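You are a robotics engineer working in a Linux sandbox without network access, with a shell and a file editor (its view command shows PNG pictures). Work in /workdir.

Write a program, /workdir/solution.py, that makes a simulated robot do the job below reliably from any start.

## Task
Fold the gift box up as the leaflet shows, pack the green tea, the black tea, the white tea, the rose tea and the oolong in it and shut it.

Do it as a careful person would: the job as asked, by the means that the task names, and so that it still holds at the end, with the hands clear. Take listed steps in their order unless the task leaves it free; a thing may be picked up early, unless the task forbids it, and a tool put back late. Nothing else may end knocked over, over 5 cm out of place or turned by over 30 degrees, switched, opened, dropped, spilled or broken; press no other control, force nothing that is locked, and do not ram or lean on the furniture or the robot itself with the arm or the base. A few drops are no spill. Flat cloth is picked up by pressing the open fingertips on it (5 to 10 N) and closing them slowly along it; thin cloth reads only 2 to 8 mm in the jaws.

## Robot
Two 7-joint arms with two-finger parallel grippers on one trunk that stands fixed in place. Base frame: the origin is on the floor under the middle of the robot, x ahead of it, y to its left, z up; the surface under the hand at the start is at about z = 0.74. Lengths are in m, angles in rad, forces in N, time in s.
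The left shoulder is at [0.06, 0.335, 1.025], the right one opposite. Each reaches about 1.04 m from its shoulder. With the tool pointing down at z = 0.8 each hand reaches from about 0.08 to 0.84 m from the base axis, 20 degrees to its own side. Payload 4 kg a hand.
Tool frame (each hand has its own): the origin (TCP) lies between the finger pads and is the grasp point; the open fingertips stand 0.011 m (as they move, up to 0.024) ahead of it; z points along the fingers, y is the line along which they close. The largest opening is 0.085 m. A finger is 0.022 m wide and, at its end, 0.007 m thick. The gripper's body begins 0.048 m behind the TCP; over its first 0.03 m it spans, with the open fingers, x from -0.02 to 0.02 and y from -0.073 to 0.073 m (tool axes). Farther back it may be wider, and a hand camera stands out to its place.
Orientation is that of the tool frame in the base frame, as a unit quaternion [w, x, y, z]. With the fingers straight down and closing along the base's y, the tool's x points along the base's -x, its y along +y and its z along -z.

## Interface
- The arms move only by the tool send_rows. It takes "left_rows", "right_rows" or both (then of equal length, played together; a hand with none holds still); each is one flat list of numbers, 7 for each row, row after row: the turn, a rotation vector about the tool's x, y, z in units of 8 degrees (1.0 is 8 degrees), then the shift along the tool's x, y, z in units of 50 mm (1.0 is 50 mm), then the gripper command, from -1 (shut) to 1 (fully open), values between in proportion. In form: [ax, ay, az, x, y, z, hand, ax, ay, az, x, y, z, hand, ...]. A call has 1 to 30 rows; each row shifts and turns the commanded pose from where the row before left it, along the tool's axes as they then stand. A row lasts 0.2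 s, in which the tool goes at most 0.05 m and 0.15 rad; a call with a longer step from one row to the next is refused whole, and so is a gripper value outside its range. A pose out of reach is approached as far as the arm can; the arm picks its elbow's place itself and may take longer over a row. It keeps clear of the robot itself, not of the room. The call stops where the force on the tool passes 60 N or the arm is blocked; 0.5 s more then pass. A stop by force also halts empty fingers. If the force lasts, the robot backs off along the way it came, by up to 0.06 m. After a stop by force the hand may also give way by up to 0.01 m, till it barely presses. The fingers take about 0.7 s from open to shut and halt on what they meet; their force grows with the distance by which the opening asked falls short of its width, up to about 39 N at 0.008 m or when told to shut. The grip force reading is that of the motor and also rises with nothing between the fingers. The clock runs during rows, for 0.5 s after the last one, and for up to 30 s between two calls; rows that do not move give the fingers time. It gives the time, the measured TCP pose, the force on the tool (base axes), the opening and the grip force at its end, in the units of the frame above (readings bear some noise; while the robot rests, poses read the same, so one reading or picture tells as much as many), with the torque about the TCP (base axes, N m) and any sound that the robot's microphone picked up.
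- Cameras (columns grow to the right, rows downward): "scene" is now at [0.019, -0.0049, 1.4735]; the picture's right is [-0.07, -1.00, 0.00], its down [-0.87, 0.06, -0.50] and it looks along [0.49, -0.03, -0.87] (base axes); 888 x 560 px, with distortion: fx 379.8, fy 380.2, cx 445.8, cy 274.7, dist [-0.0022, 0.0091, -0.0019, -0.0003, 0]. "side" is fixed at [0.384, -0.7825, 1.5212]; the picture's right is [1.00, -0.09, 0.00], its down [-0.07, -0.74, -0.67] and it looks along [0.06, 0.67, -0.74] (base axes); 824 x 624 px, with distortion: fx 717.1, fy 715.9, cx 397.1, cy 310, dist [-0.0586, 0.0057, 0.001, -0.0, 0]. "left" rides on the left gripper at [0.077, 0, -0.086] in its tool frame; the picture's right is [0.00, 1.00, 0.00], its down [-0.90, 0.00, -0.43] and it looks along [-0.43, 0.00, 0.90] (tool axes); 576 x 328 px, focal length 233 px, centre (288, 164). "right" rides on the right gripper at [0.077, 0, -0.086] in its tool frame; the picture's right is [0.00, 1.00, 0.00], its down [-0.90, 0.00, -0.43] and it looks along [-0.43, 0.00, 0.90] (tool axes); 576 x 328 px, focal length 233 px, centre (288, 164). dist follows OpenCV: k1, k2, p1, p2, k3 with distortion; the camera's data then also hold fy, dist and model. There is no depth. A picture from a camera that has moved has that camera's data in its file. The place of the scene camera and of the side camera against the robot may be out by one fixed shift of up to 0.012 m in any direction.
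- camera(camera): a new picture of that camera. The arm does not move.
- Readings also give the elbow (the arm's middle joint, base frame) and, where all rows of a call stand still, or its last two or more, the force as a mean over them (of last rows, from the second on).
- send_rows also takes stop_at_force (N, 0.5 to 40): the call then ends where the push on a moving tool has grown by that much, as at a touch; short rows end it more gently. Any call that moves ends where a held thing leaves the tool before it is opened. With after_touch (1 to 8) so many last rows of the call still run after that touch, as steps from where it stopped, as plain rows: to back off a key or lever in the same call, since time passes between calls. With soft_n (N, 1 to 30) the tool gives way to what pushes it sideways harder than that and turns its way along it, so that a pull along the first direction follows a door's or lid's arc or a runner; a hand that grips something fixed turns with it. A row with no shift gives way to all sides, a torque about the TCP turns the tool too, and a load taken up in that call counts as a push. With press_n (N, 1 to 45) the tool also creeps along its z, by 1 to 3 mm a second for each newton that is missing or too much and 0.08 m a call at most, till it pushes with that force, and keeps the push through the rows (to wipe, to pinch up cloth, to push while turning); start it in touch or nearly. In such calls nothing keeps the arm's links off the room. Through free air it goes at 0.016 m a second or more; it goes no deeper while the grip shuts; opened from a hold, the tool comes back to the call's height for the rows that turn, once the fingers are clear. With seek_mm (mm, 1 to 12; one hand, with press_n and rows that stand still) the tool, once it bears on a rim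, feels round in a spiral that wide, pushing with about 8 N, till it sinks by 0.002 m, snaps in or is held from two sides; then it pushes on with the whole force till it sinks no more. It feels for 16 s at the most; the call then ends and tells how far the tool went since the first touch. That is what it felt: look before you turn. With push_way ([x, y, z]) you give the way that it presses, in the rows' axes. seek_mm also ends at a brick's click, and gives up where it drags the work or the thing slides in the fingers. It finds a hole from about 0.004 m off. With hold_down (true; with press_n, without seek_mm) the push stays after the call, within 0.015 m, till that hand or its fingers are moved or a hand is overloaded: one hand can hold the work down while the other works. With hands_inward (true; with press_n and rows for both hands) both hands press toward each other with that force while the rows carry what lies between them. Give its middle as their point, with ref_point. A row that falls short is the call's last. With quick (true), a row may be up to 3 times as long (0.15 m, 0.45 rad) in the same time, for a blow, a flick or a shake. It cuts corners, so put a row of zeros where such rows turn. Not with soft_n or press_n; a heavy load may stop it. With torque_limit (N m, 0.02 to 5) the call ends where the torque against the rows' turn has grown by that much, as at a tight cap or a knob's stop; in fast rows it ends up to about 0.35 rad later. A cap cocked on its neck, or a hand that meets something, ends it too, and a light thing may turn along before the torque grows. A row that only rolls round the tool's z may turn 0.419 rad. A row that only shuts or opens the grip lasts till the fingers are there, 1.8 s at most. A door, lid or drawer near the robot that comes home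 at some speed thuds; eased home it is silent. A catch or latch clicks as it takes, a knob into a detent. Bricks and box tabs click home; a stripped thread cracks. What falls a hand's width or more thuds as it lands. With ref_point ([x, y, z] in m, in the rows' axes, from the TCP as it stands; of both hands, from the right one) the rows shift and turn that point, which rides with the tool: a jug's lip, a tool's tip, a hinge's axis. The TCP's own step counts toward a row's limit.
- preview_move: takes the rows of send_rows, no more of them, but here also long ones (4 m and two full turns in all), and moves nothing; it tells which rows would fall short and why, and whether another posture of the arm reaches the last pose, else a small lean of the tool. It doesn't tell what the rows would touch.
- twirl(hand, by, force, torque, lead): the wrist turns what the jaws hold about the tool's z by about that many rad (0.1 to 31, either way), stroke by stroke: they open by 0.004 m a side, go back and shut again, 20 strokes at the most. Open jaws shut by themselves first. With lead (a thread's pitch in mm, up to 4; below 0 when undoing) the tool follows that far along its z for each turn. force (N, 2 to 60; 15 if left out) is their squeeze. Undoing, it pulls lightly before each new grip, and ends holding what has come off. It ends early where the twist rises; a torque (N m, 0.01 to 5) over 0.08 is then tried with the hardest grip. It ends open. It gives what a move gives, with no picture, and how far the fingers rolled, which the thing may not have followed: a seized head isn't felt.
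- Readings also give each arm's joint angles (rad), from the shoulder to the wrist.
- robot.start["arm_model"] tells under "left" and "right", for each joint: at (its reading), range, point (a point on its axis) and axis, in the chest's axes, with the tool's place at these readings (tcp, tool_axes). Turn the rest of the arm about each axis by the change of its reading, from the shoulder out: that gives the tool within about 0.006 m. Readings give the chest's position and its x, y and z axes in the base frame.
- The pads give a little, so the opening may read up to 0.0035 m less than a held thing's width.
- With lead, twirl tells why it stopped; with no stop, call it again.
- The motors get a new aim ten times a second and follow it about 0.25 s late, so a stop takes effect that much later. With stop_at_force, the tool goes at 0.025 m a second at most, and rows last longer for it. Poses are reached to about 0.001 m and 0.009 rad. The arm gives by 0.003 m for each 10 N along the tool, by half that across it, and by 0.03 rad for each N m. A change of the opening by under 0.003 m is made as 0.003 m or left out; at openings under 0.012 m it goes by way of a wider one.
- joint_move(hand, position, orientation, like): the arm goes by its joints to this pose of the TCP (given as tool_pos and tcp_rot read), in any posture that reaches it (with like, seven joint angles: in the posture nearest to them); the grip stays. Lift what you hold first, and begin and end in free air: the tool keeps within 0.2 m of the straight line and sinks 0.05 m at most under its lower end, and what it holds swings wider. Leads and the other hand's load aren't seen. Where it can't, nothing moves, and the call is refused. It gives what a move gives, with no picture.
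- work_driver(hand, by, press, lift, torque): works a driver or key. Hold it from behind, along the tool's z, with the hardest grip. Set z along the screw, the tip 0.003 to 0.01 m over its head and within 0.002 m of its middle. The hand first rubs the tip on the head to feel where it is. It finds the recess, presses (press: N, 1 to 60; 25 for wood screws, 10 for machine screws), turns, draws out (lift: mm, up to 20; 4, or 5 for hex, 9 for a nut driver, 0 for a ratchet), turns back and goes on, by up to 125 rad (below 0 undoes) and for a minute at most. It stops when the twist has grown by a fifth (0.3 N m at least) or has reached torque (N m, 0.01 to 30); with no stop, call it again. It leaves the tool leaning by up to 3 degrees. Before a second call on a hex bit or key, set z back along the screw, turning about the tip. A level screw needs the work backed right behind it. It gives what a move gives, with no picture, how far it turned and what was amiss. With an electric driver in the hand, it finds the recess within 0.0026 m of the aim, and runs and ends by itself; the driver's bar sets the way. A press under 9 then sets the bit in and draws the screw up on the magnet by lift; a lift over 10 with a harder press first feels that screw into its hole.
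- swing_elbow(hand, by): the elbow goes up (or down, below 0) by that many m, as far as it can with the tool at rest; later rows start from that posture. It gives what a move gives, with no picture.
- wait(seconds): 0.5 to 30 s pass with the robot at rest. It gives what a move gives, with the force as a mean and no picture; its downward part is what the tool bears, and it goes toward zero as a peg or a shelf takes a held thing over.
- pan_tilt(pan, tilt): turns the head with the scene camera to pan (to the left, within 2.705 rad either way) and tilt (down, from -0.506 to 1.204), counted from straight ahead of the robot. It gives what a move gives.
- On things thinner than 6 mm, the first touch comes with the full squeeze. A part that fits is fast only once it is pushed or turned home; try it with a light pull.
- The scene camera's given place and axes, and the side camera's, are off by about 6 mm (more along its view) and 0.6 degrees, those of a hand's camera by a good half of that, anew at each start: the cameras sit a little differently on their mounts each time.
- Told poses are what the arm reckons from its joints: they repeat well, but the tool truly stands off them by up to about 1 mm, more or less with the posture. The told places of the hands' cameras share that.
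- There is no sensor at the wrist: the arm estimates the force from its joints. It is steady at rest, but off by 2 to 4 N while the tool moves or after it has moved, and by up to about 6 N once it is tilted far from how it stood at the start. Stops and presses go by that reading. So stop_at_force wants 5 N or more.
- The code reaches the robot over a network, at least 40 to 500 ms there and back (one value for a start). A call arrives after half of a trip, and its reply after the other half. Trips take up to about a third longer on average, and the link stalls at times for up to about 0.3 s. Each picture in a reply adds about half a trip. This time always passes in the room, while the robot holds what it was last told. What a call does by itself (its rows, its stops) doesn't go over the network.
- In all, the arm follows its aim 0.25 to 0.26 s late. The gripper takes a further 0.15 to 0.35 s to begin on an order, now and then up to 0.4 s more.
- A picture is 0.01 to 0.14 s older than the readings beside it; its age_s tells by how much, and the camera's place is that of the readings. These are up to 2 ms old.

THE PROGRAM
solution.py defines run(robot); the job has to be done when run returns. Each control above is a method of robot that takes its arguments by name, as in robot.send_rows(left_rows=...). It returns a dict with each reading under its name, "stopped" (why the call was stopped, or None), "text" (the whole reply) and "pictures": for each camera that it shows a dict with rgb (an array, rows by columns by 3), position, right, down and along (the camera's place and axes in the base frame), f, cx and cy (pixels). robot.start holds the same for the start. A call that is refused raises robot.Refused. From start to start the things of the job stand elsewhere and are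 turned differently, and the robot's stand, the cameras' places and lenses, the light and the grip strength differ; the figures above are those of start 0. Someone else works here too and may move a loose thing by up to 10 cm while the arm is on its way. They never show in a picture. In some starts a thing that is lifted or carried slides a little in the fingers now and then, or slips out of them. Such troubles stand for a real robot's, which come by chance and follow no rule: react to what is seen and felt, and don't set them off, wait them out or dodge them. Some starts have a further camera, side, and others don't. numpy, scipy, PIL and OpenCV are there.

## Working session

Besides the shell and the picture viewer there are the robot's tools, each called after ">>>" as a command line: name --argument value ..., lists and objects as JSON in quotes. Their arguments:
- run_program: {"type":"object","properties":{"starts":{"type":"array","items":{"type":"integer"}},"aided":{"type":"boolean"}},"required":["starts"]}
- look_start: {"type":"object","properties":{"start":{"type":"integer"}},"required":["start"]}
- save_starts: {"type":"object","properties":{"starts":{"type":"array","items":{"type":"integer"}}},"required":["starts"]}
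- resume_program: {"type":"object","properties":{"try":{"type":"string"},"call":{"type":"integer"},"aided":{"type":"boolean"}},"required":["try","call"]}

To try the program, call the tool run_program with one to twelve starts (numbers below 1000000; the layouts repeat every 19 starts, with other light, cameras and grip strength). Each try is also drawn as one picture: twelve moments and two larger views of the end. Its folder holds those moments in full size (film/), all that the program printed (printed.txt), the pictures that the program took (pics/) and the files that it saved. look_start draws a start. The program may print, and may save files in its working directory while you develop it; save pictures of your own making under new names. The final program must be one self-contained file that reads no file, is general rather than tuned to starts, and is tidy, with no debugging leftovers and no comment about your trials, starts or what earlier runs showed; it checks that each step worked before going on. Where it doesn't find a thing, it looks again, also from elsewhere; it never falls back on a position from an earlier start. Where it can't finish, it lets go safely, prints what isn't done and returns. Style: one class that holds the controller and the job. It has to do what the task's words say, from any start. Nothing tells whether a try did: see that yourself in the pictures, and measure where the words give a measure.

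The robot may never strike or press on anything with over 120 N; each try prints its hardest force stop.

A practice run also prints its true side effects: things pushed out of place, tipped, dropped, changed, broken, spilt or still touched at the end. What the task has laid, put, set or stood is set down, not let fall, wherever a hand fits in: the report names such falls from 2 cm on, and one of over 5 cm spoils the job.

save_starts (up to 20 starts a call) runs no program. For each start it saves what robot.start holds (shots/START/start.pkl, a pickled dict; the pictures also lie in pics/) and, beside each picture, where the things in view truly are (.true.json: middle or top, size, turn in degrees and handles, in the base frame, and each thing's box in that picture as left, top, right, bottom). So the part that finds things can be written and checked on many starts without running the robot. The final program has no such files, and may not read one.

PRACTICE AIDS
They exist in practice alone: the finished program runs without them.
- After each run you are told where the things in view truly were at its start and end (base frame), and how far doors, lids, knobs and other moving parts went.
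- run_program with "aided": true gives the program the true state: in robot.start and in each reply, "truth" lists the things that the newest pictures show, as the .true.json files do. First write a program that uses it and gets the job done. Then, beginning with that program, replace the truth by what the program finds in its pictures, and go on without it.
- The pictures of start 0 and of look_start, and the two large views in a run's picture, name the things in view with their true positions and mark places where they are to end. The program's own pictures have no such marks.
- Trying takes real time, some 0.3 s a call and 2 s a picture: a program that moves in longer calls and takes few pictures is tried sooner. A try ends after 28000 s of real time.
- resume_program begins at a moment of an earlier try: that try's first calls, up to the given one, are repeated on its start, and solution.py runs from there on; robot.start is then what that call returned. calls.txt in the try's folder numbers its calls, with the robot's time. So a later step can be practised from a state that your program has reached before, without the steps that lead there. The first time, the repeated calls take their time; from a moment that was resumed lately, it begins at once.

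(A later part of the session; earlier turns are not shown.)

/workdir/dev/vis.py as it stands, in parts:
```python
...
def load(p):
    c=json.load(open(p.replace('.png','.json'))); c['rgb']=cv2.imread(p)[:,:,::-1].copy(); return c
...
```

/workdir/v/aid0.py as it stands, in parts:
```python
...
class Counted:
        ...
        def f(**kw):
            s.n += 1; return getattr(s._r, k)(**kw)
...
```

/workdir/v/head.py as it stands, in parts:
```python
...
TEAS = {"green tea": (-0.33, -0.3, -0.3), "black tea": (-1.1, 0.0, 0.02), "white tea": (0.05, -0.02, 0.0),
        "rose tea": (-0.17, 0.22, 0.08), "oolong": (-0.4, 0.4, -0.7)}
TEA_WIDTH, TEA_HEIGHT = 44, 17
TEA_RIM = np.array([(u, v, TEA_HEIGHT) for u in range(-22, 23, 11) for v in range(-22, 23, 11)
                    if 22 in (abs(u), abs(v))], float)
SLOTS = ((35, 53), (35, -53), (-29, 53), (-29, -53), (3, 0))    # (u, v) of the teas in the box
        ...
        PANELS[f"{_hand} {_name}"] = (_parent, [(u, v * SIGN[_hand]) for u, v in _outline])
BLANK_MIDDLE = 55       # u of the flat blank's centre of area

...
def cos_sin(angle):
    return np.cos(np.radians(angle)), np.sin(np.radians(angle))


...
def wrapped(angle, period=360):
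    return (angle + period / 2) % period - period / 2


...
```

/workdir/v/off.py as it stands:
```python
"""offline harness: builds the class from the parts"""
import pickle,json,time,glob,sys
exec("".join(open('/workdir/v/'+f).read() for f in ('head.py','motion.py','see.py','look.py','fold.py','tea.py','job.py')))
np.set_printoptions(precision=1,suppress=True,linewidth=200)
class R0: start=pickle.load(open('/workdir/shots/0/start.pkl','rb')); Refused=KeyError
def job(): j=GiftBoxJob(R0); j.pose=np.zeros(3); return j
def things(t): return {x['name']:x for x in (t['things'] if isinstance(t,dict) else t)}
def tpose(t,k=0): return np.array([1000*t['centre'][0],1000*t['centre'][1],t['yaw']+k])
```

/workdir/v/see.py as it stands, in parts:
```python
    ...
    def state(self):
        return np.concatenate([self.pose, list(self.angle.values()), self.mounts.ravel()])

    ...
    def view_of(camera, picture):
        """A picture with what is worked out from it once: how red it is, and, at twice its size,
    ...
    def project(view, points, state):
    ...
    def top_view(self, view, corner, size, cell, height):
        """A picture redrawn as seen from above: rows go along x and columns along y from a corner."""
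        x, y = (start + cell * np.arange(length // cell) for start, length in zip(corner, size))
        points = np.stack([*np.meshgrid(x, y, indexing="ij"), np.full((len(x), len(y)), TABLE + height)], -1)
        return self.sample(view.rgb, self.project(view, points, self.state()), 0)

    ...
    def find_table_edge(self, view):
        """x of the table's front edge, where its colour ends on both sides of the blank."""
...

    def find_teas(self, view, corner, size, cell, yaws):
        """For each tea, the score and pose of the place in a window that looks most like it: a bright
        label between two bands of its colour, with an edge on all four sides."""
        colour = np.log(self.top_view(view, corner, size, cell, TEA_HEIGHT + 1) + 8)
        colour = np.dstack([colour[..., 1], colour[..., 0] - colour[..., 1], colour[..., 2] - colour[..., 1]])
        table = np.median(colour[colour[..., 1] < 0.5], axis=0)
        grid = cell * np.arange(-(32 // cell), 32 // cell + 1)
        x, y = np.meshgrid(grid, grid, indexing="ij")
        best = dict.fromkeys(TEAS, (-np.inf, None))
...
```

```bash
cd /workdir/v; cat t2.py; cat t3.py; cat t4.py; ls /workdir/runs | tail -8; ls /workdir/runs/066*/ ; ls /workdir/runs/066*/pics | head -80
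```

```text
from proto import *
import sys
# half outline as free vertices
V=np.array([(-171,0),(-171,30),(-174,34),(-174,66),(-171,70),(-171,85),(-131.2,88),(-124.5,88),
 (-133,94),(-133,123),(-113,133),(-78.3,133),(-78.3,134.5),(78.3,134.5),(78.3,133),(108,133),(128,123),(128,94),
 (131,86.6),(134,97),(140,105.5),(152,114),(170,121),(257,121),(268,86.6),(278,86.6),(278,82),(311,70),(311,0)],float)
EDG=[(0,1),(2,3),(4,5),(5,6),(8,9),(9,10),(10,11),(12,13),(14,15),(15,16),(16,17),(18,19),(19,20),(20,21),(21,22),(22,23),(23,24),(24,25),(26,27),(27,28)]
S=[]
for a,b in EDG:
    L=np.linalg.norm(V[a]-V[b]); m=max(2,int(L/3))
    for t in (np.arange(m)+.5)/m:
        if min(t,1-t)*L>1.5 and not (a in(16,18) and (V[a]+t*(V[b]-V[a]))[1]<99):
            for g in (1,-1): S.append((a,b,t,g))
S=np.array(S); A,B,T,G=S[:,0].astype(int),S[:,1].astype(int),S[:,2],S[:,3]
def pts(V):
    p=V[A]+T[:,None]*(V[B]-V[A]); d=V[B]-V[A]; n=np.c_[-d[:,1],d[:,0]]; n/=np.linalg.norm(n,axis=1)[:,None]
    p[:,1]*=G; n[:,1]*=G; return np.c_[p,0*T+2.8],np.c_[n,0*T]
data=[]
for s in (17,8,13,2,12):
    d=pickle.load(open(f'../runs/065_start{s}/data.pkl','rb')); t=[t for t in d[0]['truth'] if t['name']=='gift box'][0]
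    for v in d:
        f=v['pic']['rgb'].astype(np.float32); v['lin']=f[...,0]-f[...,1]; v['red']=v['lin']/(f[...,0]+f[...,1]+10)
    data.append((d[:-1],np.array([t['centre'][0]*1000,t['centre'][1]*1000,t['yaw']+90])))
K=24; cams=['scene','left','right']
x0=np.r_[np.concatenate([np.r_[tp,np.zeros(K-3)] for d,tp in data]),V.ravel()]; x=x0.copy()
fs=float(sys.argv[1])
sig=np.r_[np.tile(np.r_[.5,.5,.35,[.6]*3,8,8,12,fs,([.35]*3+[3.5]*3+[fs])*2],5),[2.]*V.size]
def pr(y,v,Q):
    k=3+7*cams.index(v['cam']); c=dict(v['pic']); c['fy']=c.get('fy',c['f'])*(1+y[k+6]/100); c['f']*=1+y[k+6]/100
    return project(c,world(y[:3],Q),y[k:k+6])
for rng in (12,8,5,3,2,2,2,2):
    Js=[];rs=[];out=[]; P,N=pts(x[5*K:].reshape(-1,2))
    for i,(d,tp) in enumerate(data):
      y=x[K*i:K*i+K]
      for v in d:
        if rng>4 and not v['tag'].startswith(('park','survey')): continue
        q=pr(y,v,P); t=pr(y,v,P+np.cross([0,0,1],N))-q; n=np.c_[t[:,1],-t[:,0]]; n/=np.linalg.norm(n,axis=1)[:,None]
        dd=((pr(y,v,P+N)-q)*n).sum(1); n*=np.sign(dd)[:,None]; sc=abs(dd)
        s=np.arange(-rng-2,rng+2.1,.5); Q=q[:,None]+s[:,None]*n[:,None]
        pf=pick(v['lin'],Q); nf=pick(v['red'],Q); g=np.nan_to_num(pf[:,:-4]-pf[:,4:]); j=g.argmax(1); r=np.arange(len(j))
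        jj=np.clip(j,2,g.shape[1]-3); w=np.stack([np.maximum(g[r,jj+o]-.5*g[r,jj],0) for o in range(-2,3)],1)+1e-9
        off=s[2:-2][jj]+(w@np.arange(-2,3))/w.sum(1)*.5
        ok=(j==jj)&(nf[r,jj-2]>.25)&(nf[r,jj-2]-nf[r,jj+6]>.2)&np.isfinite(pf).all(1)
        J=np.zeros((len(P),len(x))); J[:,K*i:K*i+K]=np.stack([((pr(y+1e-3*e,v,P)-q)*n).sum(1)/1e-3 for e in np.eye(K)],1)
        for idx,wt in ((A,1-T),(B,T)):
            J[r,5*K+2*idx]+=sc*wt*N[:,0]; J[r,5*K+2*idx+1]+=sc*wt*N[:,1]*G
        Js.append(J[ok]); rs.append(off[ok]); out.append((i,v['cam'],v['tag'],off[ok]))
    J=np.vstack(Js); r=np.concatenate(rs); dx=np.zeros(len(x))
    for _ in range(5):
        w=1/(1+((r-J@dx)/(rng/4))**2)**2
        dx=np.linalg.solve(J.T@(J*w[:,None])+np.diag(sig**-2),J.T@(w*r)-(x-x0)/sig**2)
    x+=dx
print((x-x0)[:5*K].reshape(5,K)); print(x[5*K:].reshape(-1,2).round(1).tolist())
for i in range(5): print([(len(o[3]),round(float(1.48*np.median(abs(o[3]))),2)) for o in out if o[0]==i and len(o[3])>10])
from proto import *
import json,sys
sys.path.insert(0,'../dev'); from vis import load
tiles=[]
for i in range(19):
    c=load(f'../shots/{i}/pics/000_scene.png'); t=json.load(open(f'../shots/{i}/pics/000_scene.true.json')); t=t['things'] if isinstance(t,dict) else t
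    d={x['name']:x for x in t}; col=[]
    for n in ("green tea","black tea","white tea","rose tea","oolong"):
        if n not in d: col.append(np.zeros((78,78,3),np.uint8)); continue
        g=np.linspace(-50,50,78); U,V=np.meshgrid(g,g); p=d[n]['centre']
        m=project(c,np.stack([p[0]*1000-V,p[1]*1000-U,U*0+757],-1)).astype(np.float32)
        col.append(cv2.remap(c['rgb'],m[...,0],m[...,1],cv2.INTER_LINEAR))
    tiles.append(np.vstack(col))
cv2.imwrite('/tmp/m.png',np.hstack(tiles)[:,:,::-1])
import collections
acc=collections.defaultdict(list)
for s in (17,8,13,2,12):
    d=pickle.load(open(f'../runs/065_start{s}/data.pkl','rb'))
    for v in d:
        for t in v['truth']:
            if t['name']==v['tag'] or (v is d[0] and t['size' if 'size' in t else 'name']==[.044,.044,.017]):
                im=v['pic']['rgb'].astype(np.float32); p=np.array(t['centre'])*1000
                g=np.linspace(-15,15,16); U,V=np.meshgrid(g,g); P=world([p[0],p[1],t['yaw']],np.stack([U,V,U*0+17],-1).reshape(-1,3))
                a=np.linspace(0,6.28,40); Q=np.c_[p[0]+60*np.cos(a),p[1]+60*np.sin(a),0*a+740]
                f=lambda X:np.stack([pick(im[...,k].copy(),project(v['pic'],X)[:,None])[:,0] for k in range(3)],1)
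                tb=np.nanmedian(f(Q),0); c=f(P)/tb; L=np.log(c+.02)
                _,lab,cen=cv2.kmeans(L.astype(np.float32),2,None,(3,20,.01),3,0)
                cen=cen[np.argsort(cen[:,1])]
                acc[t['name']].append((v['cam'][0],tb.round(),np.c_[cen[:,1],cen[:,0]-cen[:,1],cen[:,2]-cen[:,1]].ravel()))
for n,v in acc.items():
    print(n); [print('  ',*x) for x in v[::1] if x[0]=='s']; print('   hand',np.min([x[2] for x in v if x[0]!='s'],0),np.max([x[2] for x in v if x[0]!='s'],0))
from off import *
A=[(abs(cv2.contourArea(np.float32(o))),cv2.moments(np.float32(o))) for _,o in PANELS.values()]; print('middle',sum(m['m10'] for a,m in A)/sum(m['m00'] for a,m in A),sum(a for a,m in A))
for i in range(19):
    j=job(); st=pickle.load(open(f'../shots/{i}/start.pkl','rb')); v=j.view_of('scene',st['pictures']['scene']); T=things(json.load(open(f'../shots/{i}/pics/000_scene.true.json')))
    t0=time.time(); s=j.find_blank(v); o=''
    if s is not None:
        sp=np.zeros(len(s)); sp[:3]=30; s,q=j.refine([v],s,sp,(8,4,2)); o=f'{s[:3]-tpose(T["gift box"],90)} q{q:.2f} lvl{np.median(v.red[v.red>.3]):.2f}'
    t1=time.time(); e=j.find_table_edge(v); b=j.find_teas(v,(e-20,-520),(760-e,1040),3,range(0,180,15)); t2=time.time()
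    d={n:(b[n][1]-tpose(T[n])) for n in TEAS if n in T}; m=np.median([x[:2] for x in d.values()],0)
    print(i,o,'edge',e,' '.join(f"{b[n][0]:.2f}/{np.linalg.norm(x[:2]-m):.0f}/{wrapped(x[2],90):.0f}" for n,x in d.items()),f'{t1-t0:.1f} {t2-t1:.1f}')
064_start12
065_start12
065_start13
065_start17
065_start2
065_start8
065_start9
066_start8
calls.txt
data.pkl
film
film.png
log.txt
pics
printed.txt
solution.py
000_left.json
000_left.png
000_right.json
000_right.png
000_scene.json
000_scene.png
000_side.json
000_side.png
003_scene.json
003_scene.png
004_left.json
004_left.png
005_right.json
005_right.png
006_scene.json
006_scene.png
009_right.json
009_right.png
020_scene.json
020_scene.png
021_left.json
021_left.png
022_right.json
022_right.png
025_right.json
025_right.png
033_scene.json
033_scene.png
034_left.json
034_left.png
035_right.json
035_right.png
038_right.json
038_right.png
046_scene.json
046_scene.png
047_left.json
047_left.png
048_right.json
048_right.png
050_right.json
050_right.png
067_scene.json
067_scene.png
068_left.json
068_left.png
069_right.json
069_right.png
071_right.json
071_right.png
086_scene.json
086_scene.png
087_left.json
087_left.png
088_right.json
088_right.png
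090_right.json
090_right.png
111_scene.json
111_scene.png
112_left.json
112_left.png
113_right.json
113_right.png
115_right.json
115_right.png
134_scene.json
134_scene.png
135_left.json
135_left.png
136_right.json
136_right.png
138_right.json
138_right.png
159_scene.json
159_scene.png
160_left.json
160_left.png
161_right.json
161_right.png
```

```bash
cd /workdir; cat runs/066*/log.txt | cut -c1-220
```

```text
2 4s park:223   
LOOK 5 4s [355.  21.  -6.]  [[-1.093, 0.89, -1.562, 1.878, 0.466, 1.054, 2.588], [-1.203, 0.728, -1.288, 1.799, 0.188, 1.107, 3.056]]
edge 198.0
7 8s move_tea:616 |r [57,-205,130] F[0,0,0] w64.4 g0   
8 9s move_tea:617 |r [57,-204,75] F[1,-1,0] w63.9 g0   
10 12s move_tea:621 |r [57,-205,7] F[0,0,-1] w43.9 g16   
11 14s move_tea:627 |r [63,-285,31] F[0,0,0] w43.9 g17   
12 16s move_tea:628 |r [63,-285,7] F[-1,0,0] w43.9 g16   
13 18s move_tea:631 |r [63,-286,79] F[-1,-1,0] w51.3 g0   
14 20s park:222 |r [62,-287,109] F[1,0,0] w51.3 g0   
15 23s park:223 |l [50,241,220] F[0,-2,-1] w85.1 g0 |r [112,-345,220] F[-1,1,-1] w85.1 g0   
16 25s park:223 |l [50,241,220] F[0,-2,-1] w85.1 g0 |r [112,-346,220] F[-1,1,-1] w85.1 g0   
LOOK 19 25s [355.  21.  -6.]  [[-1.091, 0.89, -1.562, 1.876, 0.466, 1.054, 2.588], [-1.236, 0.848, -1.449, 1.799, 0.351, 1.145, 2.887]]
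20 31s slide_blank:715 |l [141,127,60] F[1,1,-1] w0.0 g35 |r [141,-128,60] F[1,0,0] w0.0 g24   
22 33s slide_blank:716 |l [142,115,2] F[1,3,5] w0.0 g35 |r [142,-115,2] F[-1,-4,4] w0.0 g24   
23 36s slide_blank:717 |l [191,58,3] F[-1,3,7] w0.0 g36 |r [215,-168,1] F[-2,1,3] w0.0 g24 box(45,-49,2,2)  
24 37s slide_blank:718 |l [190,69,61] F[2,0,-1] w0.0 g36 |r [216,-180,60] F[0,0,0] w0.0 g24 box(46,-44,2,3)  
25 38s park:222 |l [189,70,106] F[0,-1,-1] w0.0 g36 |r [216,-179,107] F[-1,0,-1] w0.0 g24 box(46,-44,2,3)  
26 44s park:223 |l [51,241,221] F[1,0,-1] w85.1 g0 |r [112,-346,220] F[0,0,-1] w85.1 g0 box(46,-44,2,3)  
LOOK 29 44s [396. -28.  -3.]  [[-1.089, 0.81, -1.477, 1.874, 0.361, 1.018, 2.698], [-1.237, 0.881, -1.487, 1.798, 0.391, 1.161, 2.841]]
30 50s slide_blank:715 |l [141,128,60] F[0,0,-1] w0.0 g36 |r [141,-126,60] F[0,0,-2] w0.0 g35   
32 52s slide_blank:716 |l [142,115,2] F[0,2,3] w0.0 g35 |r [142,-113,2] F[-1,-4,4] w0.0 g36   
33 55s slide_blank:717 |l [151,96,3] F[-1,1,4] w0.0 g36 |r [162,-130,1] F[-1,2,4] w0.0 g35 box(12,-17,2,2)  
34 56s slide_blank:718 |l [150,107,62] F[1,0,1] w0.0 g35 |r [163,-143,61] F[0,0,-2] w0.0 g35 box(12,-15,2,2)  
35 57s park:222 |l [149,107,107] F[0,0,-1] w0.0 g35 |r [164,-143,107] F[1,-1,-1] w0.0 g35 box(12,-15,2,2)  
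36 63s park:223 |l [20,284,222] F[1,-1,-2] w85.1 g0 |r [51,-304,221] F[-1,0,-2] w85.1 g0 box(12,-15,2,2)  
LOOK 39 63s [407. -44.  -1.]  [[-1.084, 0.771, -1.438, 1.871, 0.309, 1.009, 2.745], [-1.232, 0.874, -1.482, 1.796, 0.387, 1.161, 2.843]]
40 66s fold_over:324 |l [0,6,70] F[0,-1,-1] w0.0 g35 |r [0,-99,64] F[0,0,-1] w85.1 g0   
42 68s hold_down:238 |l [1,6,8] F[1,-1,-1] w0.0 g36   
43 69s hold_down:242 |l [1,6,3] F[-5,7,31] w0.0 g35   
44 70s hold_down:242 |l [1,6,3] F[-2,9,40] w0.0 g35   
45 71s hold_down:242 |l [1,6,3] F[1,5,38] w0.0 g35   
46 73s catch_edge:314 |r [0,-91,2] F[-1,-19,6] w85.6 g0   
47 75s fold_over:329 |r [0,-66,56] F[-1,-6,3] w85.6 g0 rs=70  
48 76s fold_over:331 |r [0,-148,43] F[-2,1,-1] w0.0 g36 rs=32  
49 78s fold_over:334 |r [0,-132,3] F[-2,-1,-2] w0.0 g35   
50 84s fold_over:335 |r [1,-73,20] F[-3,-7,1] w0.0 g35 rs=137 rbe=-6 rfe=-6  
51 86s fold_over:337 |r [1,-121,66] F[0,-1,-1] w0.0 g35 rs=78 rbe=-1 rfe=-1  
52 88s park:222 |l [-6,8,109] F[0,0,0] w0.0 g35 |r [0,-121,106] F[0,-1,-1] w0.0 g36 box(-2,2,2,0)  
53 90s park:223 |l [18,299,221] F[2,-1,-1] w85.1 g0 |r [29,-289,221] F[-1,1,-1] w85.1 g0 box(-2,2,2,0)  
LOOK 56 90s [405. -42.  -1.] rs=78 [[-1.087, 0.775, -1.438, 1.878, 0.309, 1.002, 2.752], [-1.23, 0.925, -1.538, 1.794, 0.449, 1.189, 2.775]]
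57 92s fold_over:324 |r [-1,-5,69] F[-2,1,-1] w0.0 g35 |l [0,100,64] F[0,0,-1] w85.1 g0   
59 94s hold_down:238 |r [0,-5,8] F[-1,0,-2] w0.0 g35   
60 95s hold_down:242 |r [0,-6,3] F[-7,-7,35] w0.0 g35   
61 96s hold_down:242 |r [0,-6,3] F[-3,-7,40] w0.0 g34   
62 98s catch_edge:314 |l [0,91,2] F[0,17,3] w85.6 g0   
63 100s fold_over:329 |l [0,67,56] F[-1,5,2] w85.6 g0 ls=69  
64 102s fold_over:331 |l [0,149,43] F[1,-1,-1] w0.0 g31 ls=32  
65 104s fold_over:334 |l [-1,133,4] F[0,0,-1] w0.0 g33   
66 110s fold_over:335 |l [0,73,21] F[2,5,2] w0.0 g32 ls=136 lbe=-4 lfe=-4  
67 112s fold_over:337 |l [0,123,66] F[0,0,0] w0.0 g32 ls=78 lbe=-1 lfe=-1  
68 114s park:222 |l [0,122,106] F[1,0,-1] w0.0 g32 |r [-4,-5,108] F[0,0,-2] w0.0 g35 box(-2,-0,2,0)  
69 116s park:223 |l [20,297,221] F[1,0,0] w85.1 g0 |r [31,-291,221] F[-1,0,-2] w84.9 g0 box(-2,-0,2,0)  
LOOK 72 116s [403. -42.  -1.] ls=78 rs=78 [[-1.082, 0.785, -1.454, 1.874, 0.335, 1.011, 2.716], [-1.23, 0.942, -1.557, 1.792, 0.468, 1.197, 2.758]]
73 118s fold_ears:358 |r [0,-5,70] F[-1,0,-1] w0.0 g35 |l [-115,165,60] F[1,1,0] w40.5 g0   
75 120s hold_down:238 |r [0,-5,8] F[-2,-1,-2] w0.0 g36   
76 122s hold_down:242 |r [0,-5,3] F[-5,-5,19] w0.0 g36   
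77 122s hold_down:242 |r [0,-5,3] F[-3,-1,20] w0.0 g35   
78 123s hold_down:242 |r [0,-5,3] F[-2,-1,25] w0.0 g35   
79 124s fold_ears:363 |l [-115,165,61] F[1,1,0] w40.5 g0   
80 127s fold_ears:364 |l [-57,87,12] F[-1,1,0] w40.5 g1 lfe=143  
82 132s fold_ears:366 |l [-56,85,14] F[1,0,-1] w14.0 g1 |r [1,-5,3] F[-3,-3,29] w0.0 g35 lfe=162 ls=89  
82 132s fold_ears:366 |l [-56,85,14] F[1,0,-1] w14.0 g1   
83 135s fold_ears:368 |l [-100,86,60] F[0,0,1] w40.0 g0 lfe=94 ls=76  
84 137s fold_ears:363 |l [115,165,60] F[0,0,-1] w40.0 g0   
85 140s fold_ears:364 |l [56,86,12] F[0,0,0] w40.0 g0 lbe=142 ls=78  
86 145s fold_ears:366 |l [57,85,13] F[2,2,-1] w14.0 g1 lbe=162 ls=91  
87 148s fold_ears:368 |l [101,86,60] F[0,0,-1] w39.6 g0 lbe=92 ls=76  
88 151s fold_ears:371 |l [0,120,62] F[1,0,0] w0.0 g35 ls=78  
89 152s park:222 |l [1,120,106] F[0,-1,-1] w0.0 g35 |r [-3,-8,106] F[-1,0,-2] w0.0 g35 box(-1,-2,2,0)  
90 154s park:223 |l [22,296,219] F[0,-2,-1] w84.9 g0 |r [31,-292,219] F[-2,0,-2] w85.1 g0 box(-1,-2,2,0)  
LOOK 93 154s [402. -44.  -1.] ls=78 lfe=94 lbe=92 rs=78 [[-1.084, 0.817, -1.482, 1.878, 0.372, 1.016, 2.686], [-1.236, 0.967, -1.581, 1.801, 0.496, 1.204, 2.73]]
94 157s fold_ears:358 |l [0,5,68] F[0,0,-1] w0.0 g29 |r [-115,-165,59] F[-1,-1,0] w40.7 g0   
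96 159s hold_down:238 |l [0,5,7] F[0,-2,0] w0.0 g29   
97 160s hold_down:242 |l [1,5,3] F[-4,3,20] w0.0 g29   
98 161s hold_down:242 |l [1,5,3] F[0,-1,22] w0.0 g29   
99 162s fold_ears:363 |r [-115,-164,59] F[-1,-1,0] w40.7 g0   
100 165s fold_ears:364 |r [-57,-85,11] F[-1,0,0] w40.7 g0 rfe=140  
102 170s fold_ears:366 |l [1,6,3] F[1,3,24] w0.0 g29 |r [-56,-85,14] F[-1,-2,-1] w14.5 g2 rfe=161 rs=90  
102 170s fold_ears:366 |r [-56,-85,14] F[-1,-2,-1] w14.5 g2   
103 173s fold_ears:368 |r [-101,-85,60] F[0,-1,-1] w40.5 g0 rfe=92 rs=76  
104 175s fold_ears:363 |r [115,-165,59] F[-1,-1,0] w40.5 g0   
105 178s fold_ears:364 |r [57,-85,12] F[1,0,0] w40.5 g0 rbe=141  
106 183s fold_ears:366 |r [56,-85,13] F[1,-3,-2] w14.0 g1 rbe=162 rs=91  
107 186s fold_ears:368 |r [100,-86,60] F[0,-1,0] w39.6 g0 rbe=92 rs=76  
108 189s fold_ears:371 |r [0,-120,61] F[-1,0,-3] w0.0 g36 rs=78  
109 190s park:222 |l [-2,8,108] F[0,0,-1] w0.0 g30 |r [0,-119,106] F[-1,0,0] w0.0 g35 box(-2,2,2,0)  
110 192s park:223 |l [22,297,219] F[1,-1,-1] w84.9 g0 |r [33,-289,219] F[-1,1,-3] w85.1 g0 box(-2,2,2,0)  
LOOK 113 192s [400. -42.  -1.] ls=78 lfe=94 lbe=92 rs=78 rfe=92 rbe=92 [[-1.086, 0.84, -1.506, 1.88, 0.401, 1.025, 2.656], [-1.232, 0.97, -1.585, 1.799, 0.499, 1.206, 2.724]]
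114 197s crease_front:389 |l [16,-2,69] F[-1,0,-1] w0.0 g27 |r [-135,1,63] F[0,0,0] w85.1 g0   
116 199s hold_down:238 |l [15,0,7] F[-2,0,-1] w0.0 g26   
117 200s hold_down:242 |l [16,-1,4] F[-7,7,28] w0.0 g26   
118 201s hold_down:242 |l [16,-1,4] F[2,-1,31] w0.0 g26   
119 202s hold_down:242 |l [16,-1,4] F[1,1,36] w0.0 g26   
120 204s catch_edge:314 |r [-129,2,3] F[-18,2,6] w85.6 g2   
121 206s crease_front:392 |r [-113,1,30] F[-12,0,7] w85.6 g1 C=33 B=18  
122 209s crease_front:394 |r [-191,0,34] F[-1,0,-1] w0.0 g34 C=13 B=5  
123 211s crease_front:396 |l [-102,-1,68] F[-1,0,-1] w0.0 g26 box(-2,2,2,0)  
124 213s hold_down:238 |l [-101,-1,6] F[-1,0,-1] w0.0 g26 box(-2,2,2,0)  
125 214s hold_down:242 |l [-101,-2,4] F[-3,7,27] w0.0 g26 box(-2,2,2,0)  
126 215s hold_down:242 |l [-101,-2,4] F[0,0,28] w0.0 g26 box(-2,2,2,0)  
127 217s crease_front:405 |r [-173,2,3] F[-21,0,5] w0.0 g33 box(4,2,2,0) C=14  
128 221s crease_front:407 |r [-113,2,27] F[-5,1,0] w0.0 g33 box(4,3,2,0) C=109 B=14  
129 222s crease_front:408 |r [-185,1,69] F[-1,-1,0] w0.0 g34 box(4,3,2,0) B=5 C=56  
130 224s crease_front:410 |l [-59,-1,69] F[-1,0,-1] w0.0 g26 box(2,4,2,0)  
131 225s park:222 |l [-60,-2,109] F[-2,0,-1] w0.0 g26 |r [-184,1,106] F[-2,1,-2] w0.0 g34 box(2,4,2,0)  
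132 233s park:223 |l [26,295,220] F[2,-1,-1] w85.1 g0 |r [35,-291,219] F[-1,-1,-3] w85.1 g0 box(2,4,2,0)  
LOOK 135 233s [402. -38.  -1.] ls=78 lfe=94 lbe=92 rs=78 rfe=92 rbe=92 [[-1.087, 0.82, -1.487, 1.883, 0.375, 1.007, 2.688], [-1.204, 0.724, -1.29, 1.803, 0.188, 1.101, 3.061]]
136 238s crease_front:389 |l [16,-1,70] F[-1,0,-1] w0.0 g35 |r [-135,0,63] F[0,-1,0] w85.1 g0   
138 240s hold_down:238 |l [15,-1,7] F[-1,1,-1] w0.0 g35   
139 241s hold_down:242 |l [16,-1,4] F[-6,6,26] w0.0 g36   
140 242s hold_down:242 |l [15,-1,4] F[2,0,33] w0.0 g36   
141 243s hold_down:242 |l [16,-1,4] F[3,1,36] w0.0 g35   
142 245s catch_edge:314 |r [-118,2,3] F[-3,-2,5] w85.6 g0   
143 247s crease_front:392 |r [-103,1,26] F[0,0,-1] w85.1 g0 A=2 C=64  
144 249s crease_front:394 |r [-192,1,34] F[-1,-1,-1] w0.0 g23 C=56  
145 252s crease_front:396 |l [-101,-2,69] F[-1,0,0] w0.0 g35 box(-2,1,1,0)  
146 254s hold_down:238 |l [-102,-1,8] F[-1,0,0] w0.0 g36 box(-2,1,1,0)  
147 255s hold_down:242 |l [-102,-1,4] F[-4,5,26] w0.0 g35 box(-2,1,2,0) A=-0  
148 256s hold_down:242 |l [-102,-1,4] F[-1,1,29] w0.0 g36 box(-2,1,2,0)  
149 259s crease_front:405 |r [-162,1,3] F[-1,-1,0] w0.0 g23 box(-2,1,2,0)  
150 262s crease_front:407 |r [-113,1,28] F[-4,1,-1] w0.0 g23 box(-2,1,2,0) C=118 B=14  
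151 264s crease_front:408 |r [-185,1,69] F[0,-1,-1] w0.0 g23 box(-2,1,2,0) B=5 C=62  
152 266s crease_front:410 |l [-59,-1,70] F[-1,0,-1] w0.0 g35 box(-3,2,2,0)  
153 267s park:222 |l [-60,-2,109] F[-1,0,-2] w0.0 g35 |r [-184,1,107] F[-1,-1,0] w0.0 g23 box(-3,2,2,0)  
154 274s park:223 |l [24,291,220] F[1,-1,-1] w85.1 g0 |r [33,-295,220] F[0,1,-2] w84.9 g0 box(-3,2,2,0)  
LOOK 157 274s [399. -36.  -1.] ls=78 lfe=94 lbe=92 rs=78 rfe=92 rbe=92 [[-1.082, 0.78, -1.442, 1.878, 0.319, 1.0, 2.745], [-0.904, 1.623, -2.384, 1.808, 1.082, 1.913, 2.012]]
158 279s crease_front:389 |l [16,-2,70] F[-1,0,0] w0.0 g25 |r [-135,1,63] F[-1,0,-1] w84.9 g0   
160 281s hold_down:238 |l [16,-1,8] F[-1,0,0] w0.0 g25   
161 282s hold_down:242 |l [16,-2,4] F[-6,5,28] w0.0 g25   
162 283s hold_down:242 |l [16,-2,3] F[2,1,32] w0.0 g24   
163 284s hold_down:242 |l [16,-2,3] F[3,2,37] w0.0 g25   
164 286s catch_edge:314 |r [-118,1,3] F[-4,-1,8] w85.6 g2   
165 288s crease_front:392 |r [-102,1,25] F[-1,2,0] w84.9 g1 C=67  
166 290s crease_front:394 |r [-191,1,33] F[1,0,-1] w0.0 g35 C=62  
167 292s crease_front:396 |l [-101,-2,70] F[0,1,-2] w0.0 g26 box(-1,2,2,0)  
168 294s hold_down:238 |l [-100,-3,8] F[0,0,-1] w0.0 g25 box(-1,2,2,0)  
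169 296s hold_down:242 |l [-101,-3,3] F[-3,4,24] w0.0 g25 box(-1,2,2,0)  
170 297s hold_down:242 |l [-101,-3,3] F[-1,1,28] w0.0 g25 box(-1,2,2,0)  
171 298s crease_front:405 |r [-162,1,3] F[-1,1,0] w0.0 g35 box(-1,2,2,0)  
172 301s crease_front:407 |r [-113,2,28] F[-1,1,1] w0.0 g35 box(-1,2,2,0) C=118 B=13  
173 303s crease_front:408 |r [-185,1,70] F[-1,0,0] w0.0 g36 box(-1,2,2,0) B=6 C=65  
174 304s crease_front:410 |l [-59,-2,70] F[-1,-1,-2] w0.0 g25 box(-2,2,2,0)  
175 305s park:222 |l [-59,-2,111] F[-1,-1,0] w0.0 g25 |r [-184,2,107] F[-1,0,0] w0.0 g36 box(-2,2,2,0)  
176 312s park:223 |l [27,288,220] F[0,-1,-1] w84.9 g0 |r [35,-297,220] F[0,0,-2] w85.1 g0 box(-2,2,2,0)  
LOOK 179 312s [397. -34.  -1.] ls=78 lfe=94 lbe=92 rs=78 rfe=92 rbe=92 [[-1.072, 0.773, -1.428, 1.874, 0.307, 1.0, 2.749], [-0.956, 1.576, -2.311, 1.815, 1.054, 1.833, 2.056]]
```

```bash
cd /workdir; tail -42 runs/065_start8/solution.py; python3 - <<'E'
import pickle,numpy as np
np.set_printoptions(precision=2,suppress=True,linewidth=200)
for s in (8,9):
  try:
    d=pickle.load(open(f'runs/065_start{s}/data.pkl','rb'))
    for v in d: print(s,v['cam'],v['tag'],v['pic']['position'],v['pic']['along'])
  except Exception as e: print(e)
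E
```

```text
        j.press('left',42,10,lean(30,25,360),30,(-5,0))
        f=Fold(j,'right',(-124.5,0),180,46.5,cam=-1)
        f.go([f.pad(f.r+6,60,5,85)]); j.look('right')
        r=f.r; W=85
        f.go([f.pad(r+6,60,5,W),f.pad(r+6,5,5,W,2),f.pad(r+6,-2,5,W,2)]); f0=f.F()@f.n
        pre=9
        f.go([f.pad(r-pre,-2,5,W,3)]); f.sh('push')
        f.go([f.edge(a,r-pre*min(1,1-(a-25)/80),5+a*0.3,W) for a in np.linspace(10,65,6)]); f.sh('lift'); j.look('right')
        f.go([f.edge(50,r+10,25,W),f.pad(r+10,15,15,W),f.pad(r+6,4,10,36,2),f.pad(r-5,4,10,36,2)]+[f.pad(45*cs(a)[0]-2,45*cs(a)[1]-13,5,36,2) for a in (40,55,70,85)]+[j.arc(f,a,32,5,36,2) for a in (100,120,140,158)]); f.sh('creased')
        j.last=j.r.wait(seconds=4)
        f.go([j.arc(f,a,32,5,36) for a in (120,90,70)]+[f.pad(22,20,5,85,3)]); f.sh('rest'); j.look('right')

    def roll(j):
        f=Fold(j,'right',(-81.5,0),180,47,cam=-1); W=85
        f.go([f.pad(58,0,5,W,2),f.pad(50,0,5,W,2),f.pad(38,0,5,W,3)]); f.sh('push')
        f.go([j.arc(f,a,rho,5+a*0.35,W,2) for a,rho in ((12,38),(25,38),(40,38),(55,37),(70,36),(87,36))]); f.sh('up')
        def O(u,z,ln,W,n=2):   # outer finger's pad edge at (u,z)
            R=f.R(ln); sg=np.sign(R[:,1]@f.n)
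            f.go([j.T([u,0,z],R,W,n,off=(0,sg*W/2,0))]); f.sh(f'O {u,z,ln,W}')
        O(-83.5,36,35,42,6); O(-83,36,25,40); O(-83,35,15,38); j.look('right')
        O(-83,28,6,33.5); O(-83,24.5,2,29); O(-83,21,0,23.5,3); O(-83,19.5,0,17,3); j.look('right'); O(-83,19,0,13,3); O(-81,19,0,5,4)
        j.look('right')
        R=f.R(0); f.go([j.T([-78,0,6],R,5,3)]); f.sh('down')
        f.go([j.T([-78,0,18],R,5,2),j.T([-78,0,18],R,24,5),j.T([-78,0,70],R,24)]); f.sh('open')
        j.look('right'); j.look('side')
def run(robot):
    j=Job(robot); out=[]
    def shot(c,tag):
        p=j.pic(c); out.append(dict(tag=tag,cam=c,pic=dict(p),truth=j.truth,read={k:v for k,v in j.last.items() if k.startswith(('left','right'))}))
    def park(h,cam=180): return [(np.array([0.36,SG[h]*0.36,1.0]),lean(0,0,cam),0)]
    j.go(left=park('left'),right=park('right')); j.r.pan_tilt(pan=0,tilt=1.05); shot('scene','park'); j.truebox(); tr=j.truth
    m=j.O+j.B@[0.06,0,0]
    for h,cam in (('left',270),('right',90)):
        for a in (180,cam):
            j.go(**{h:[(np.array([m[0],m[1],0.955])+0.03*np.array([*cs(a),0]),lean(0,0,a),0)]}); shot(h,f'survey {a}')
        for t in tr:
            if ('tea' in t['name'] or t['name']=='oolong') and t['centre'][1]*SG[h]>0:
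                a=cam+(t['yaw']+45)%90-45
                j.go(**{h:[(np.array([*t['centre'][:2],0.83]),lean(0,0,a),0.062)]}); shot(h,t['name'])
        j.go(**{h:[(np.array([0.4,SG[h]*0.3,0.95]),lean(0,0,cam),0)]+park(h)})
    shot('scene','park')
    pickle.dump(out,open('data.pkl','wb'))
8 scene park [ 0.02 -0.    1.47] [ 0.5  -0.   -0.87]
8 left survey 180 [0.31 0.01 1.04] [ 0.43  0.   -0.9 ]
8 left survey 270 [ 0.42 -0.09  1.04] [-0.    0.43 -0.9 ]
8 left green tea [0.35 0.31 0.92] [ 0.    0.43 -0.9 ]
8 left black tea [0.49 0.16 0.92] [ 0.15  0.4  -0.9 ]
8 left white tea [0.35 0.16 0.92] [ 0.3   0.31 -0.9 ]
8 right survey 180 [0.31 0.01 1.04] [ 0.43  0.   -0.9 ]
8 right survey 90 [0.42 0.12 1.04] [ 0.   -0.43 -0.9 ]
8 right rose tea [ 0.24 -0.23  0.92] [ 0.27 -0.34 -0.9 ]
8 right oolong [ 0.34 -0.13  0.92] [ 0.26 -0.34 -0.9 ]
8 scene park [ 0.02 -0.    1.47] [ 0.5  -0.   -0.87]
[Errno 2] No such file or directory: 'runs/065_start9/data.pkl'
```

```bash
cd /workdir/v; sed -i 's/^BLANK_MIDDLE = 55 /BLANK_MIDDLE = 64 /' head.py; python3 t4.py; grep -rh -i "click" ../runs/04[45]*/printed.txt ../runs/04[45]*/calls.txt | head -5 | cut -c1-300
```

```text
middle 63.98117832655407 115701.10979293805
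0 [-3.   6.8  0.2] q0.52 lvl0.41 edge 262 0.96/1/-7 1.11/2/5 1.09/6/-1 0.89/6/2 0.94/7/0 0.2 0.7
1 [-12.9 -13.3   0.3] q0.44 lvl0.43 edge 208 0.97/3/4 1.11/3/-5 1.12/0/-3 0.91/16/4 0.87/18/0 0.2 0.7
2 [  8.4 -12.   -0.4] q0.54 lvl0.42 edge 308 0.98/2/-3 1.25/0/0 1.15/326/-17 1.04/4/5 1.13/4/-5 0.2 0.6
3 [-13.2 -10.1  -0.1] q0.51 lvl0.44 edge 300 1.01/4/-4 1.04/3/0 1.24/2/2 0.90/5/-7 1.21/3/3 0.2 0.6
4 [-3.9 -6.2 -0.2] q0.55 lvl0.44 edge 310 0.97/3/3 1.19/3/2 1.17/0/-5 1.00/4/7 0.90/8/-2 0.2 0.6
5 [-34.6  -8.4  -0.3] q0.45 lvl0.43 edge 184 0.95/1/8 1.11/0/-2 1.23/6/1 1.00/6/-3 1.08/6/2 0.2 0.7
6 [-10.1  12.3   0.1] q0.51 lvl0.43 edge 254 1.10/3/2 0.95/4/3 1.18/2/-6 1.14/3/0 1.13/6/8 0.2 0.7
7 [ 1.   1.9 -0. ] q0.75 lvl0.42 edge 310 0.95/4/-1 1.12/1/5 1.11/102/-8 0.87/3/-7 0.60/3/-5 0.2 0.6
8 [-5.8  8.3 -0.4] q0.99 lvl0.40 edge 202 1.03/3/0 1.02/3/6 1.23/0/0 0.94/2/6 0.92/3/7 0.2 0.7
9 [18.6  3.7  0.3] q0.50 lvl0.42 edge 272 0.96/3/-7 0.99/2/5 1.19/2/-2 0.86/10/-6 1.09/6/4 0.2 0.6
10 [ 5.7 -4.6  0.6] q0.98 lvl0.40 edge 262 1.04/1/-2 0.84/3/7 1.07/1/4 0.86/1/-2 0.83/2/-4 0.2 0.7
11 [-7.2 10.3 -0. ] q0.52 lvl0.44 edge 258 0.92/1/4 1.16/2/2 1.01/0/-6 1.06/7/1 0.57/6/6 0.2 0.7
12 [-0.5  3.7 -0.1] q1.00 lvl0.40 edge 308 0.99/2/-3 1.12/1/0 1.15/0/4 0.92/4/-1 0.85/2/-6 0.2 0.6
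13 [16.1  0.  -0.4] q0.43 lvl0.44 edge 322 0.96/1/6 0.96/2/-6 1.09/4/4 0.54/629/-40 0.97/7/6 0.2 0.6
14 [-2.3  0.  -0.6] q0.57 lvl0.43 edge 306 1.07/1/-4 0.88/0/-2 1.17/4/1 1.01/7/-4 1.00/9/3 0.2 0.6
15 [ 12.9 -14.2  -0.5] q0.54 lvl0.42 edge 264 1.05/5/7 1.02/7/-14 1.10/4/5 1.00/6/6 1.12/3/-3 0.2 0.7
16 [ -7.2 -11.4  -0.2] q0.98 lvl0.46 edge 298 0.93/3/8 0.96/2/5 1.04/0/-7 1.00/6/-2 0.99/6/5 0.2 0.6
17 [-9.8 -4.5 -0.6] q0.66 lvl0.42 edge 252 0.97/0/-3 0.88/9/20 0.87/4/3 0.58/5/-8 1.01/3/1 0.2 0.7
18 [-17.9  14.    0.2] q0.50 lvl0.39 edge 248 1.01/0/2 1.00/6/10 1.14/2/-1 0.85/8/7 0.93/6/4 0.2 0.7
  SOUND heard click, click
heard: click, click
```

```bash
cd /workdir/v; cat > t5.py <<'E'
from off import *
out=[]
for i in (2,7,5):
    j=job(); st=pickle.load(open(f'../shots/{i}/start.pkl','rb')); v=j.view_of('scene',st['pictures']['scene'])
    e=j.find_table_edge(v); c=(e-20,-520); b=j.find_teas(v,c,(760-e,1040),3,range(0,180,15))
    im=j.top_view(v,(180,-520),(600,1040),2,18).astype(np.uint8).copy()
    for n,(s,p) in b.items(): cv2.circle(im,(int((p[1]+520)/2),int((p[0]-180)/2)),18,(0,0,255),1); cv2.putText(im,f'{n[:5]}{s:.2f}',(int((p[1]+520)/2)-25,int((p[0]-180)/2)-20),0,.35,(0,0,255))
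    out.append(im)
cv2.imwrite('/tmp/m.png',np.hstack(out)[:,:,::-1])
E
python3 t5.py
```

```text
(no output)
```

View /tmp/m.png

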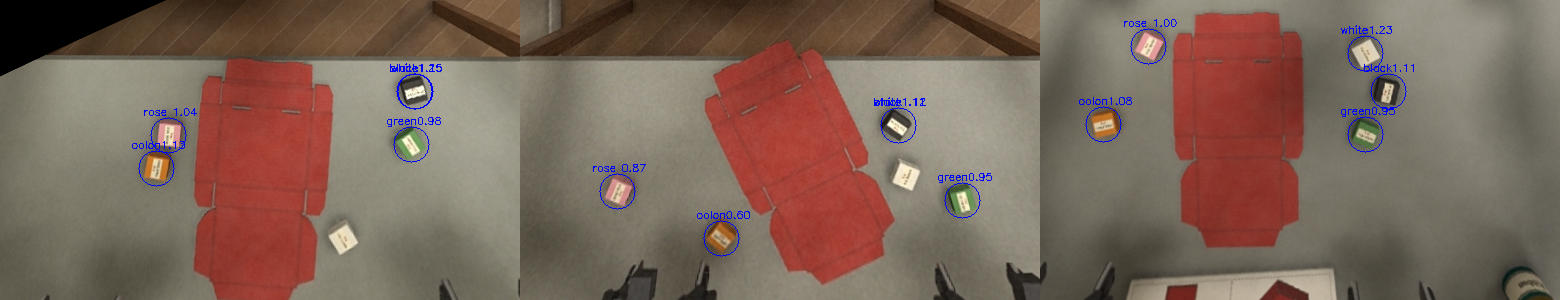

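```bash
cd /workdir/v; python3 - <<'E'
import re
s=open('see.py').read()
i=s.index('    def find_teas(')
s=s[:i]+'''    def find_teas(self, view, corner, size, cell, turn_step):
        """Score and pose of the teas in a window: each is a bright label between two bands of its
        colour, with an edge on all four sides."""
        colour = np.log(self.top_view(view, corner, size, cell, TEA_HEIGHT + 1) + 8)
        colour = np.dstack([colour[..., 1], colour[..., 0] - colour[..., 1], colour[..., 2] - colour[..., 1]])
        table = np.median(colour[colour[..., 1] < 0.5], axis=0)
        grid = cell * np.arange(-(32 // cell), 32 // cell + 1)
        x, y = np.meshgrid(grid, grid, indexing="ij")
        scores = {name: [] for name in TEAS}
        for yaw in range(0, 180, turn_step):
            c, s = cos_sin(yaw)

            def patch(u, v, du, dv):
                kernel = (np.clip((du - abs(c * x + s * y - u)) / cell + 0.5, 0, 1)
                          * np.clip((dv - abs(c * y - s * x - v)) / cell + 0.5, 0, 1))
                return (kernel / kernel.sum()).astype(np.float32)

            def mean(kernel):
                return cv2.filter2D(colour, -1, kernel / kernel.clip(0).sum())

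            label = mean(patch(0, 0, 8, 16))
            bands = [mean(patch(u, -12, 3.5, 6) + patch(u, 12, 3.5, 6)) - label for u in (-17, 17)]
            rims = [patch(20 * k, 0, 2, 19) - patch(24 * k, 0, 2, 19) for k in (-1, 1)]
            rims += [patch(-16, 20 * k, 5, 2) + patch(16, 20 * k, 5, 2)
                     - patch(-16, 24 * k, 5, 2) - patch(16, 24 * k, 5, 2) for k in (-1, 1)]
            edges = np.array([np.linalg.norm(mean(rim), axis=2) for rim in rims])
            edges = edges / (edges + 0.15)
            shape = (edges.min(0) + edges.mean(0) - 2 * np.clip(table[0] - 0.1 - label[..., 0], 0, 1)
                     - np.linalg.norm(label[..., 1:] - table[1:], axis=2))
            for name, tint in TEAS.items():
                miss = np.max([np.linalg.norm((band - np.float32(tint)) * np.float32((0.6, 1.5, 1)), axis=2)
                               for band in bands], axis=0)
                scores[name].append(shape - 2 * np.maximum(miss, 0.12))
        places = corner + cell * np.indices(colour.shape[:2]).transpose(1, 2, 0)
        free, found = np.ones(colour.shape[:2], bool), {}
        for name in sorted(TEAS, key=lambda name: -np.linalg.norm(TEAS[name])):
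            score = np.where(free, scores[name], -1)
            turns, row, column = np.unravel_index(score.argmax(), score.shape)
            if score.max() > TEA_SCORE:
                found[name] = (score.max(), np.array([*places[row, column], turns * turn_step], float))
                free &= np.linalg.norm(places - places[row, column], axis=2) > 36
        return found
'''
open('see.py','w').write(s)
h=open('head.py').read()
h=h.replace('TEA_WIDTH, TEA_HEIGHT = 44, 17\n','TEA_WIDTH, TEA_HEIGHT = 44, 17\nTEA_SCORE = 0.45        # how well a place in a picture has to match a tea\n')
open('head.py','w').write(h)
E
cat > t6.py <<'E'
from off import *
import off
names=set()
for i in range(19):
    j=job(); st=pickle.load(open(f'../shots/{i}/start.pkl','rb')); v=j.view_of('scene',st['pictures']['scene']); T=things(json.load(open(f'../shots/{i}/pics/000_scene.true.json')))
    names|={n for n in T if 'now' not in T[n]}
    e=j.find_table_edge(v); W=((e-20,-520),(760-e,1040),3,15); off.TEA_SCORE=.45; b=j.find_teas(v,*W)
    d={n:(b[n][1]-tpose(T[n])) for n in b if n in T}; m=np.median([x[:2] for x in d.values()],0)
    # false level: paint the teas out
    rgb=v.rgb.astype(np.uint8).copy(); mask=np.zeros(rgb.shape[:2],np.uint8)
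    for n in TEAS:
        if n in T: p=j.project(v,np.array([*(tpose(T[n])[:2]+m),750]),j.state()); cv2.circle(mask,tuple(int(x) for x in p),20,255,-1)
    v.rgb=cv2.inpaint(rgb,mask,3,cv2.INPAINT_TELEA).astype(np.float32); off.TEA_SCORE=-9; f=j.find_teas(v,*W)
    print(i,' '.join(f"{b[n][0]:.2f}/{np.linalg.norm(d[n][:2]-m):.0f}/{wrapped(d[n][2],90):.0f}" if n in d else '--' for n in TEAS),'false',' '.join(f'{f[n][0]:.2f}' for n in TEAS),max(f.values(),key=lambda x:x[0])[1])
print(names)
E
python3 t6.py
```

```text
0 0.96/1/-7 1.11/2/5 1.09/6/-1 0.89/6/2 0.93/7/0 false -0.56 -0.51 0.24 0.20 -0.83 [377.  50.  60.]
1 0.97/3/4 1.11/3/-5 1.12/0/-3 0.91/16/4 0.85/18/0 false -0.31 -0.12 0.47 0.20 -0.94 [737. 140.  15.]
2 0.98/2/-3 1.25/0/0 1.13/2/-2 1.04/4/5 1.13/4/-5 false -0.64 -0.26 0.24 0.07 -0.84 [ 324. -130.   15.]
3 1.01/4/-4 1.04/3/0 1.24/2/2 0.90/5/-7 1.21/3/3 false -0.54 -0.20 0.27 0.38 -0.88 [733.  41. 135.]
4 0.97/3/3 1.19/3/2 1.17/0/-5 1.00/4/7 0.87/8/-2 false -0.48 -0.46 0.33 0.20 -0.70 [ 290. -322.   45.]
5 0.95/1/-7 1.11/0/-2 1.23/6/1 1.00/6/-3 1.08/6/2 false -0.32 0.14 0.55 0.31 -0.67 [698. -76.  30.]
6 1.10/3/2 0.95/4/3 1.18/2/-6 1.14/3/0 1.13/6/8 false -0.61 -0.04 0.25 0.16 -1.00 [459. 113.  90.]
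7 0.95/4/-1 1.12/1/5 1.10/4/7 0.87/3/-7 0.57/3/-5 false -0.39 -0.40 0.32 0.28 -0.79 [ 302. -142.   90.]
8 1.03/3/0 1.02/3/6 1.23/0/0 0.94/2/6 0.91/3/7 false -0.68 -0.34 0.20 0.06 -0.67 [ 224. -115.  120.]
9 0.96/3/-7 0.99/2/5 1.19/2/-2 0.86/10/-6 1.09/6/4 false -0.66 -0.77 0.29 0.05 -1.00 [252. 383. 135.]
10 1.04/1/-2 0.84/3/7 1.07/1/4 0.86/1/-2 0.81/2/-4 false -0.58 -0.62 0.20 0.12 -0.86 [248. 413.  45.]
11 0.92/1/4 1.17/2/2 1.01/0/-6 1.06/7/1 0.55/6/6 false -0.63 -0.68 0.30 0.18 -0.99 [637.  62. 120.]
12 0.99/2/-3 1.12/1/0 1.15/0/4 0.92/4/-1 0.83/2/-6 false -0.63 -0.26 0.33 0.14 -0.52 [288. 260.  60.]
13 0.96/2/6 0.96/1/-6 0.57/570/-41 0.55/631/-40 0.95/5/6 false -0.71 -0.73 0.28 0.07 -1.00 [ 737. -112.    0.]
14 1.07/1/-4 0.88/0/-2 1.17/4/1 1.01/7/-4 0.98/9/3 false -0.38 -0.22 0.38 0.19 -0.73 [718. 128.  90.]
15 1.05/5/7 1.00/6/-14 1.10/6/5 1.01/4/6 1.12/2/-3 false -0.47 -0.30 0.32 0.17 -0.91 [283. -19. 150.]
16 0.92/3/8 0.96/2/5 1.04/0/-7 1.00/6/-2 0.97/6/5 false -0.63 -0.42 0.24 0.08 -0.96 [287. 278. 135.]
17 0.97/1/-3 0.85/3/5 0.87/3/3 0.58/5/-8 1.01/4/1 false -0.71 -0.69 0.17 0.02 -1.00 [691.  71.  30.]
18 1.01/0/2 1.02/6/10 1.14/2/-1 0.85/8/7 0.91/6/4 false -0.72 -0.58 0.19 0.17 -0.93 [ 471. -214.  135.]
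{'oolong', 'green tea', 'black tea', 'gift box', 'rose tea', 'gift box inside', 'white tea'}
```

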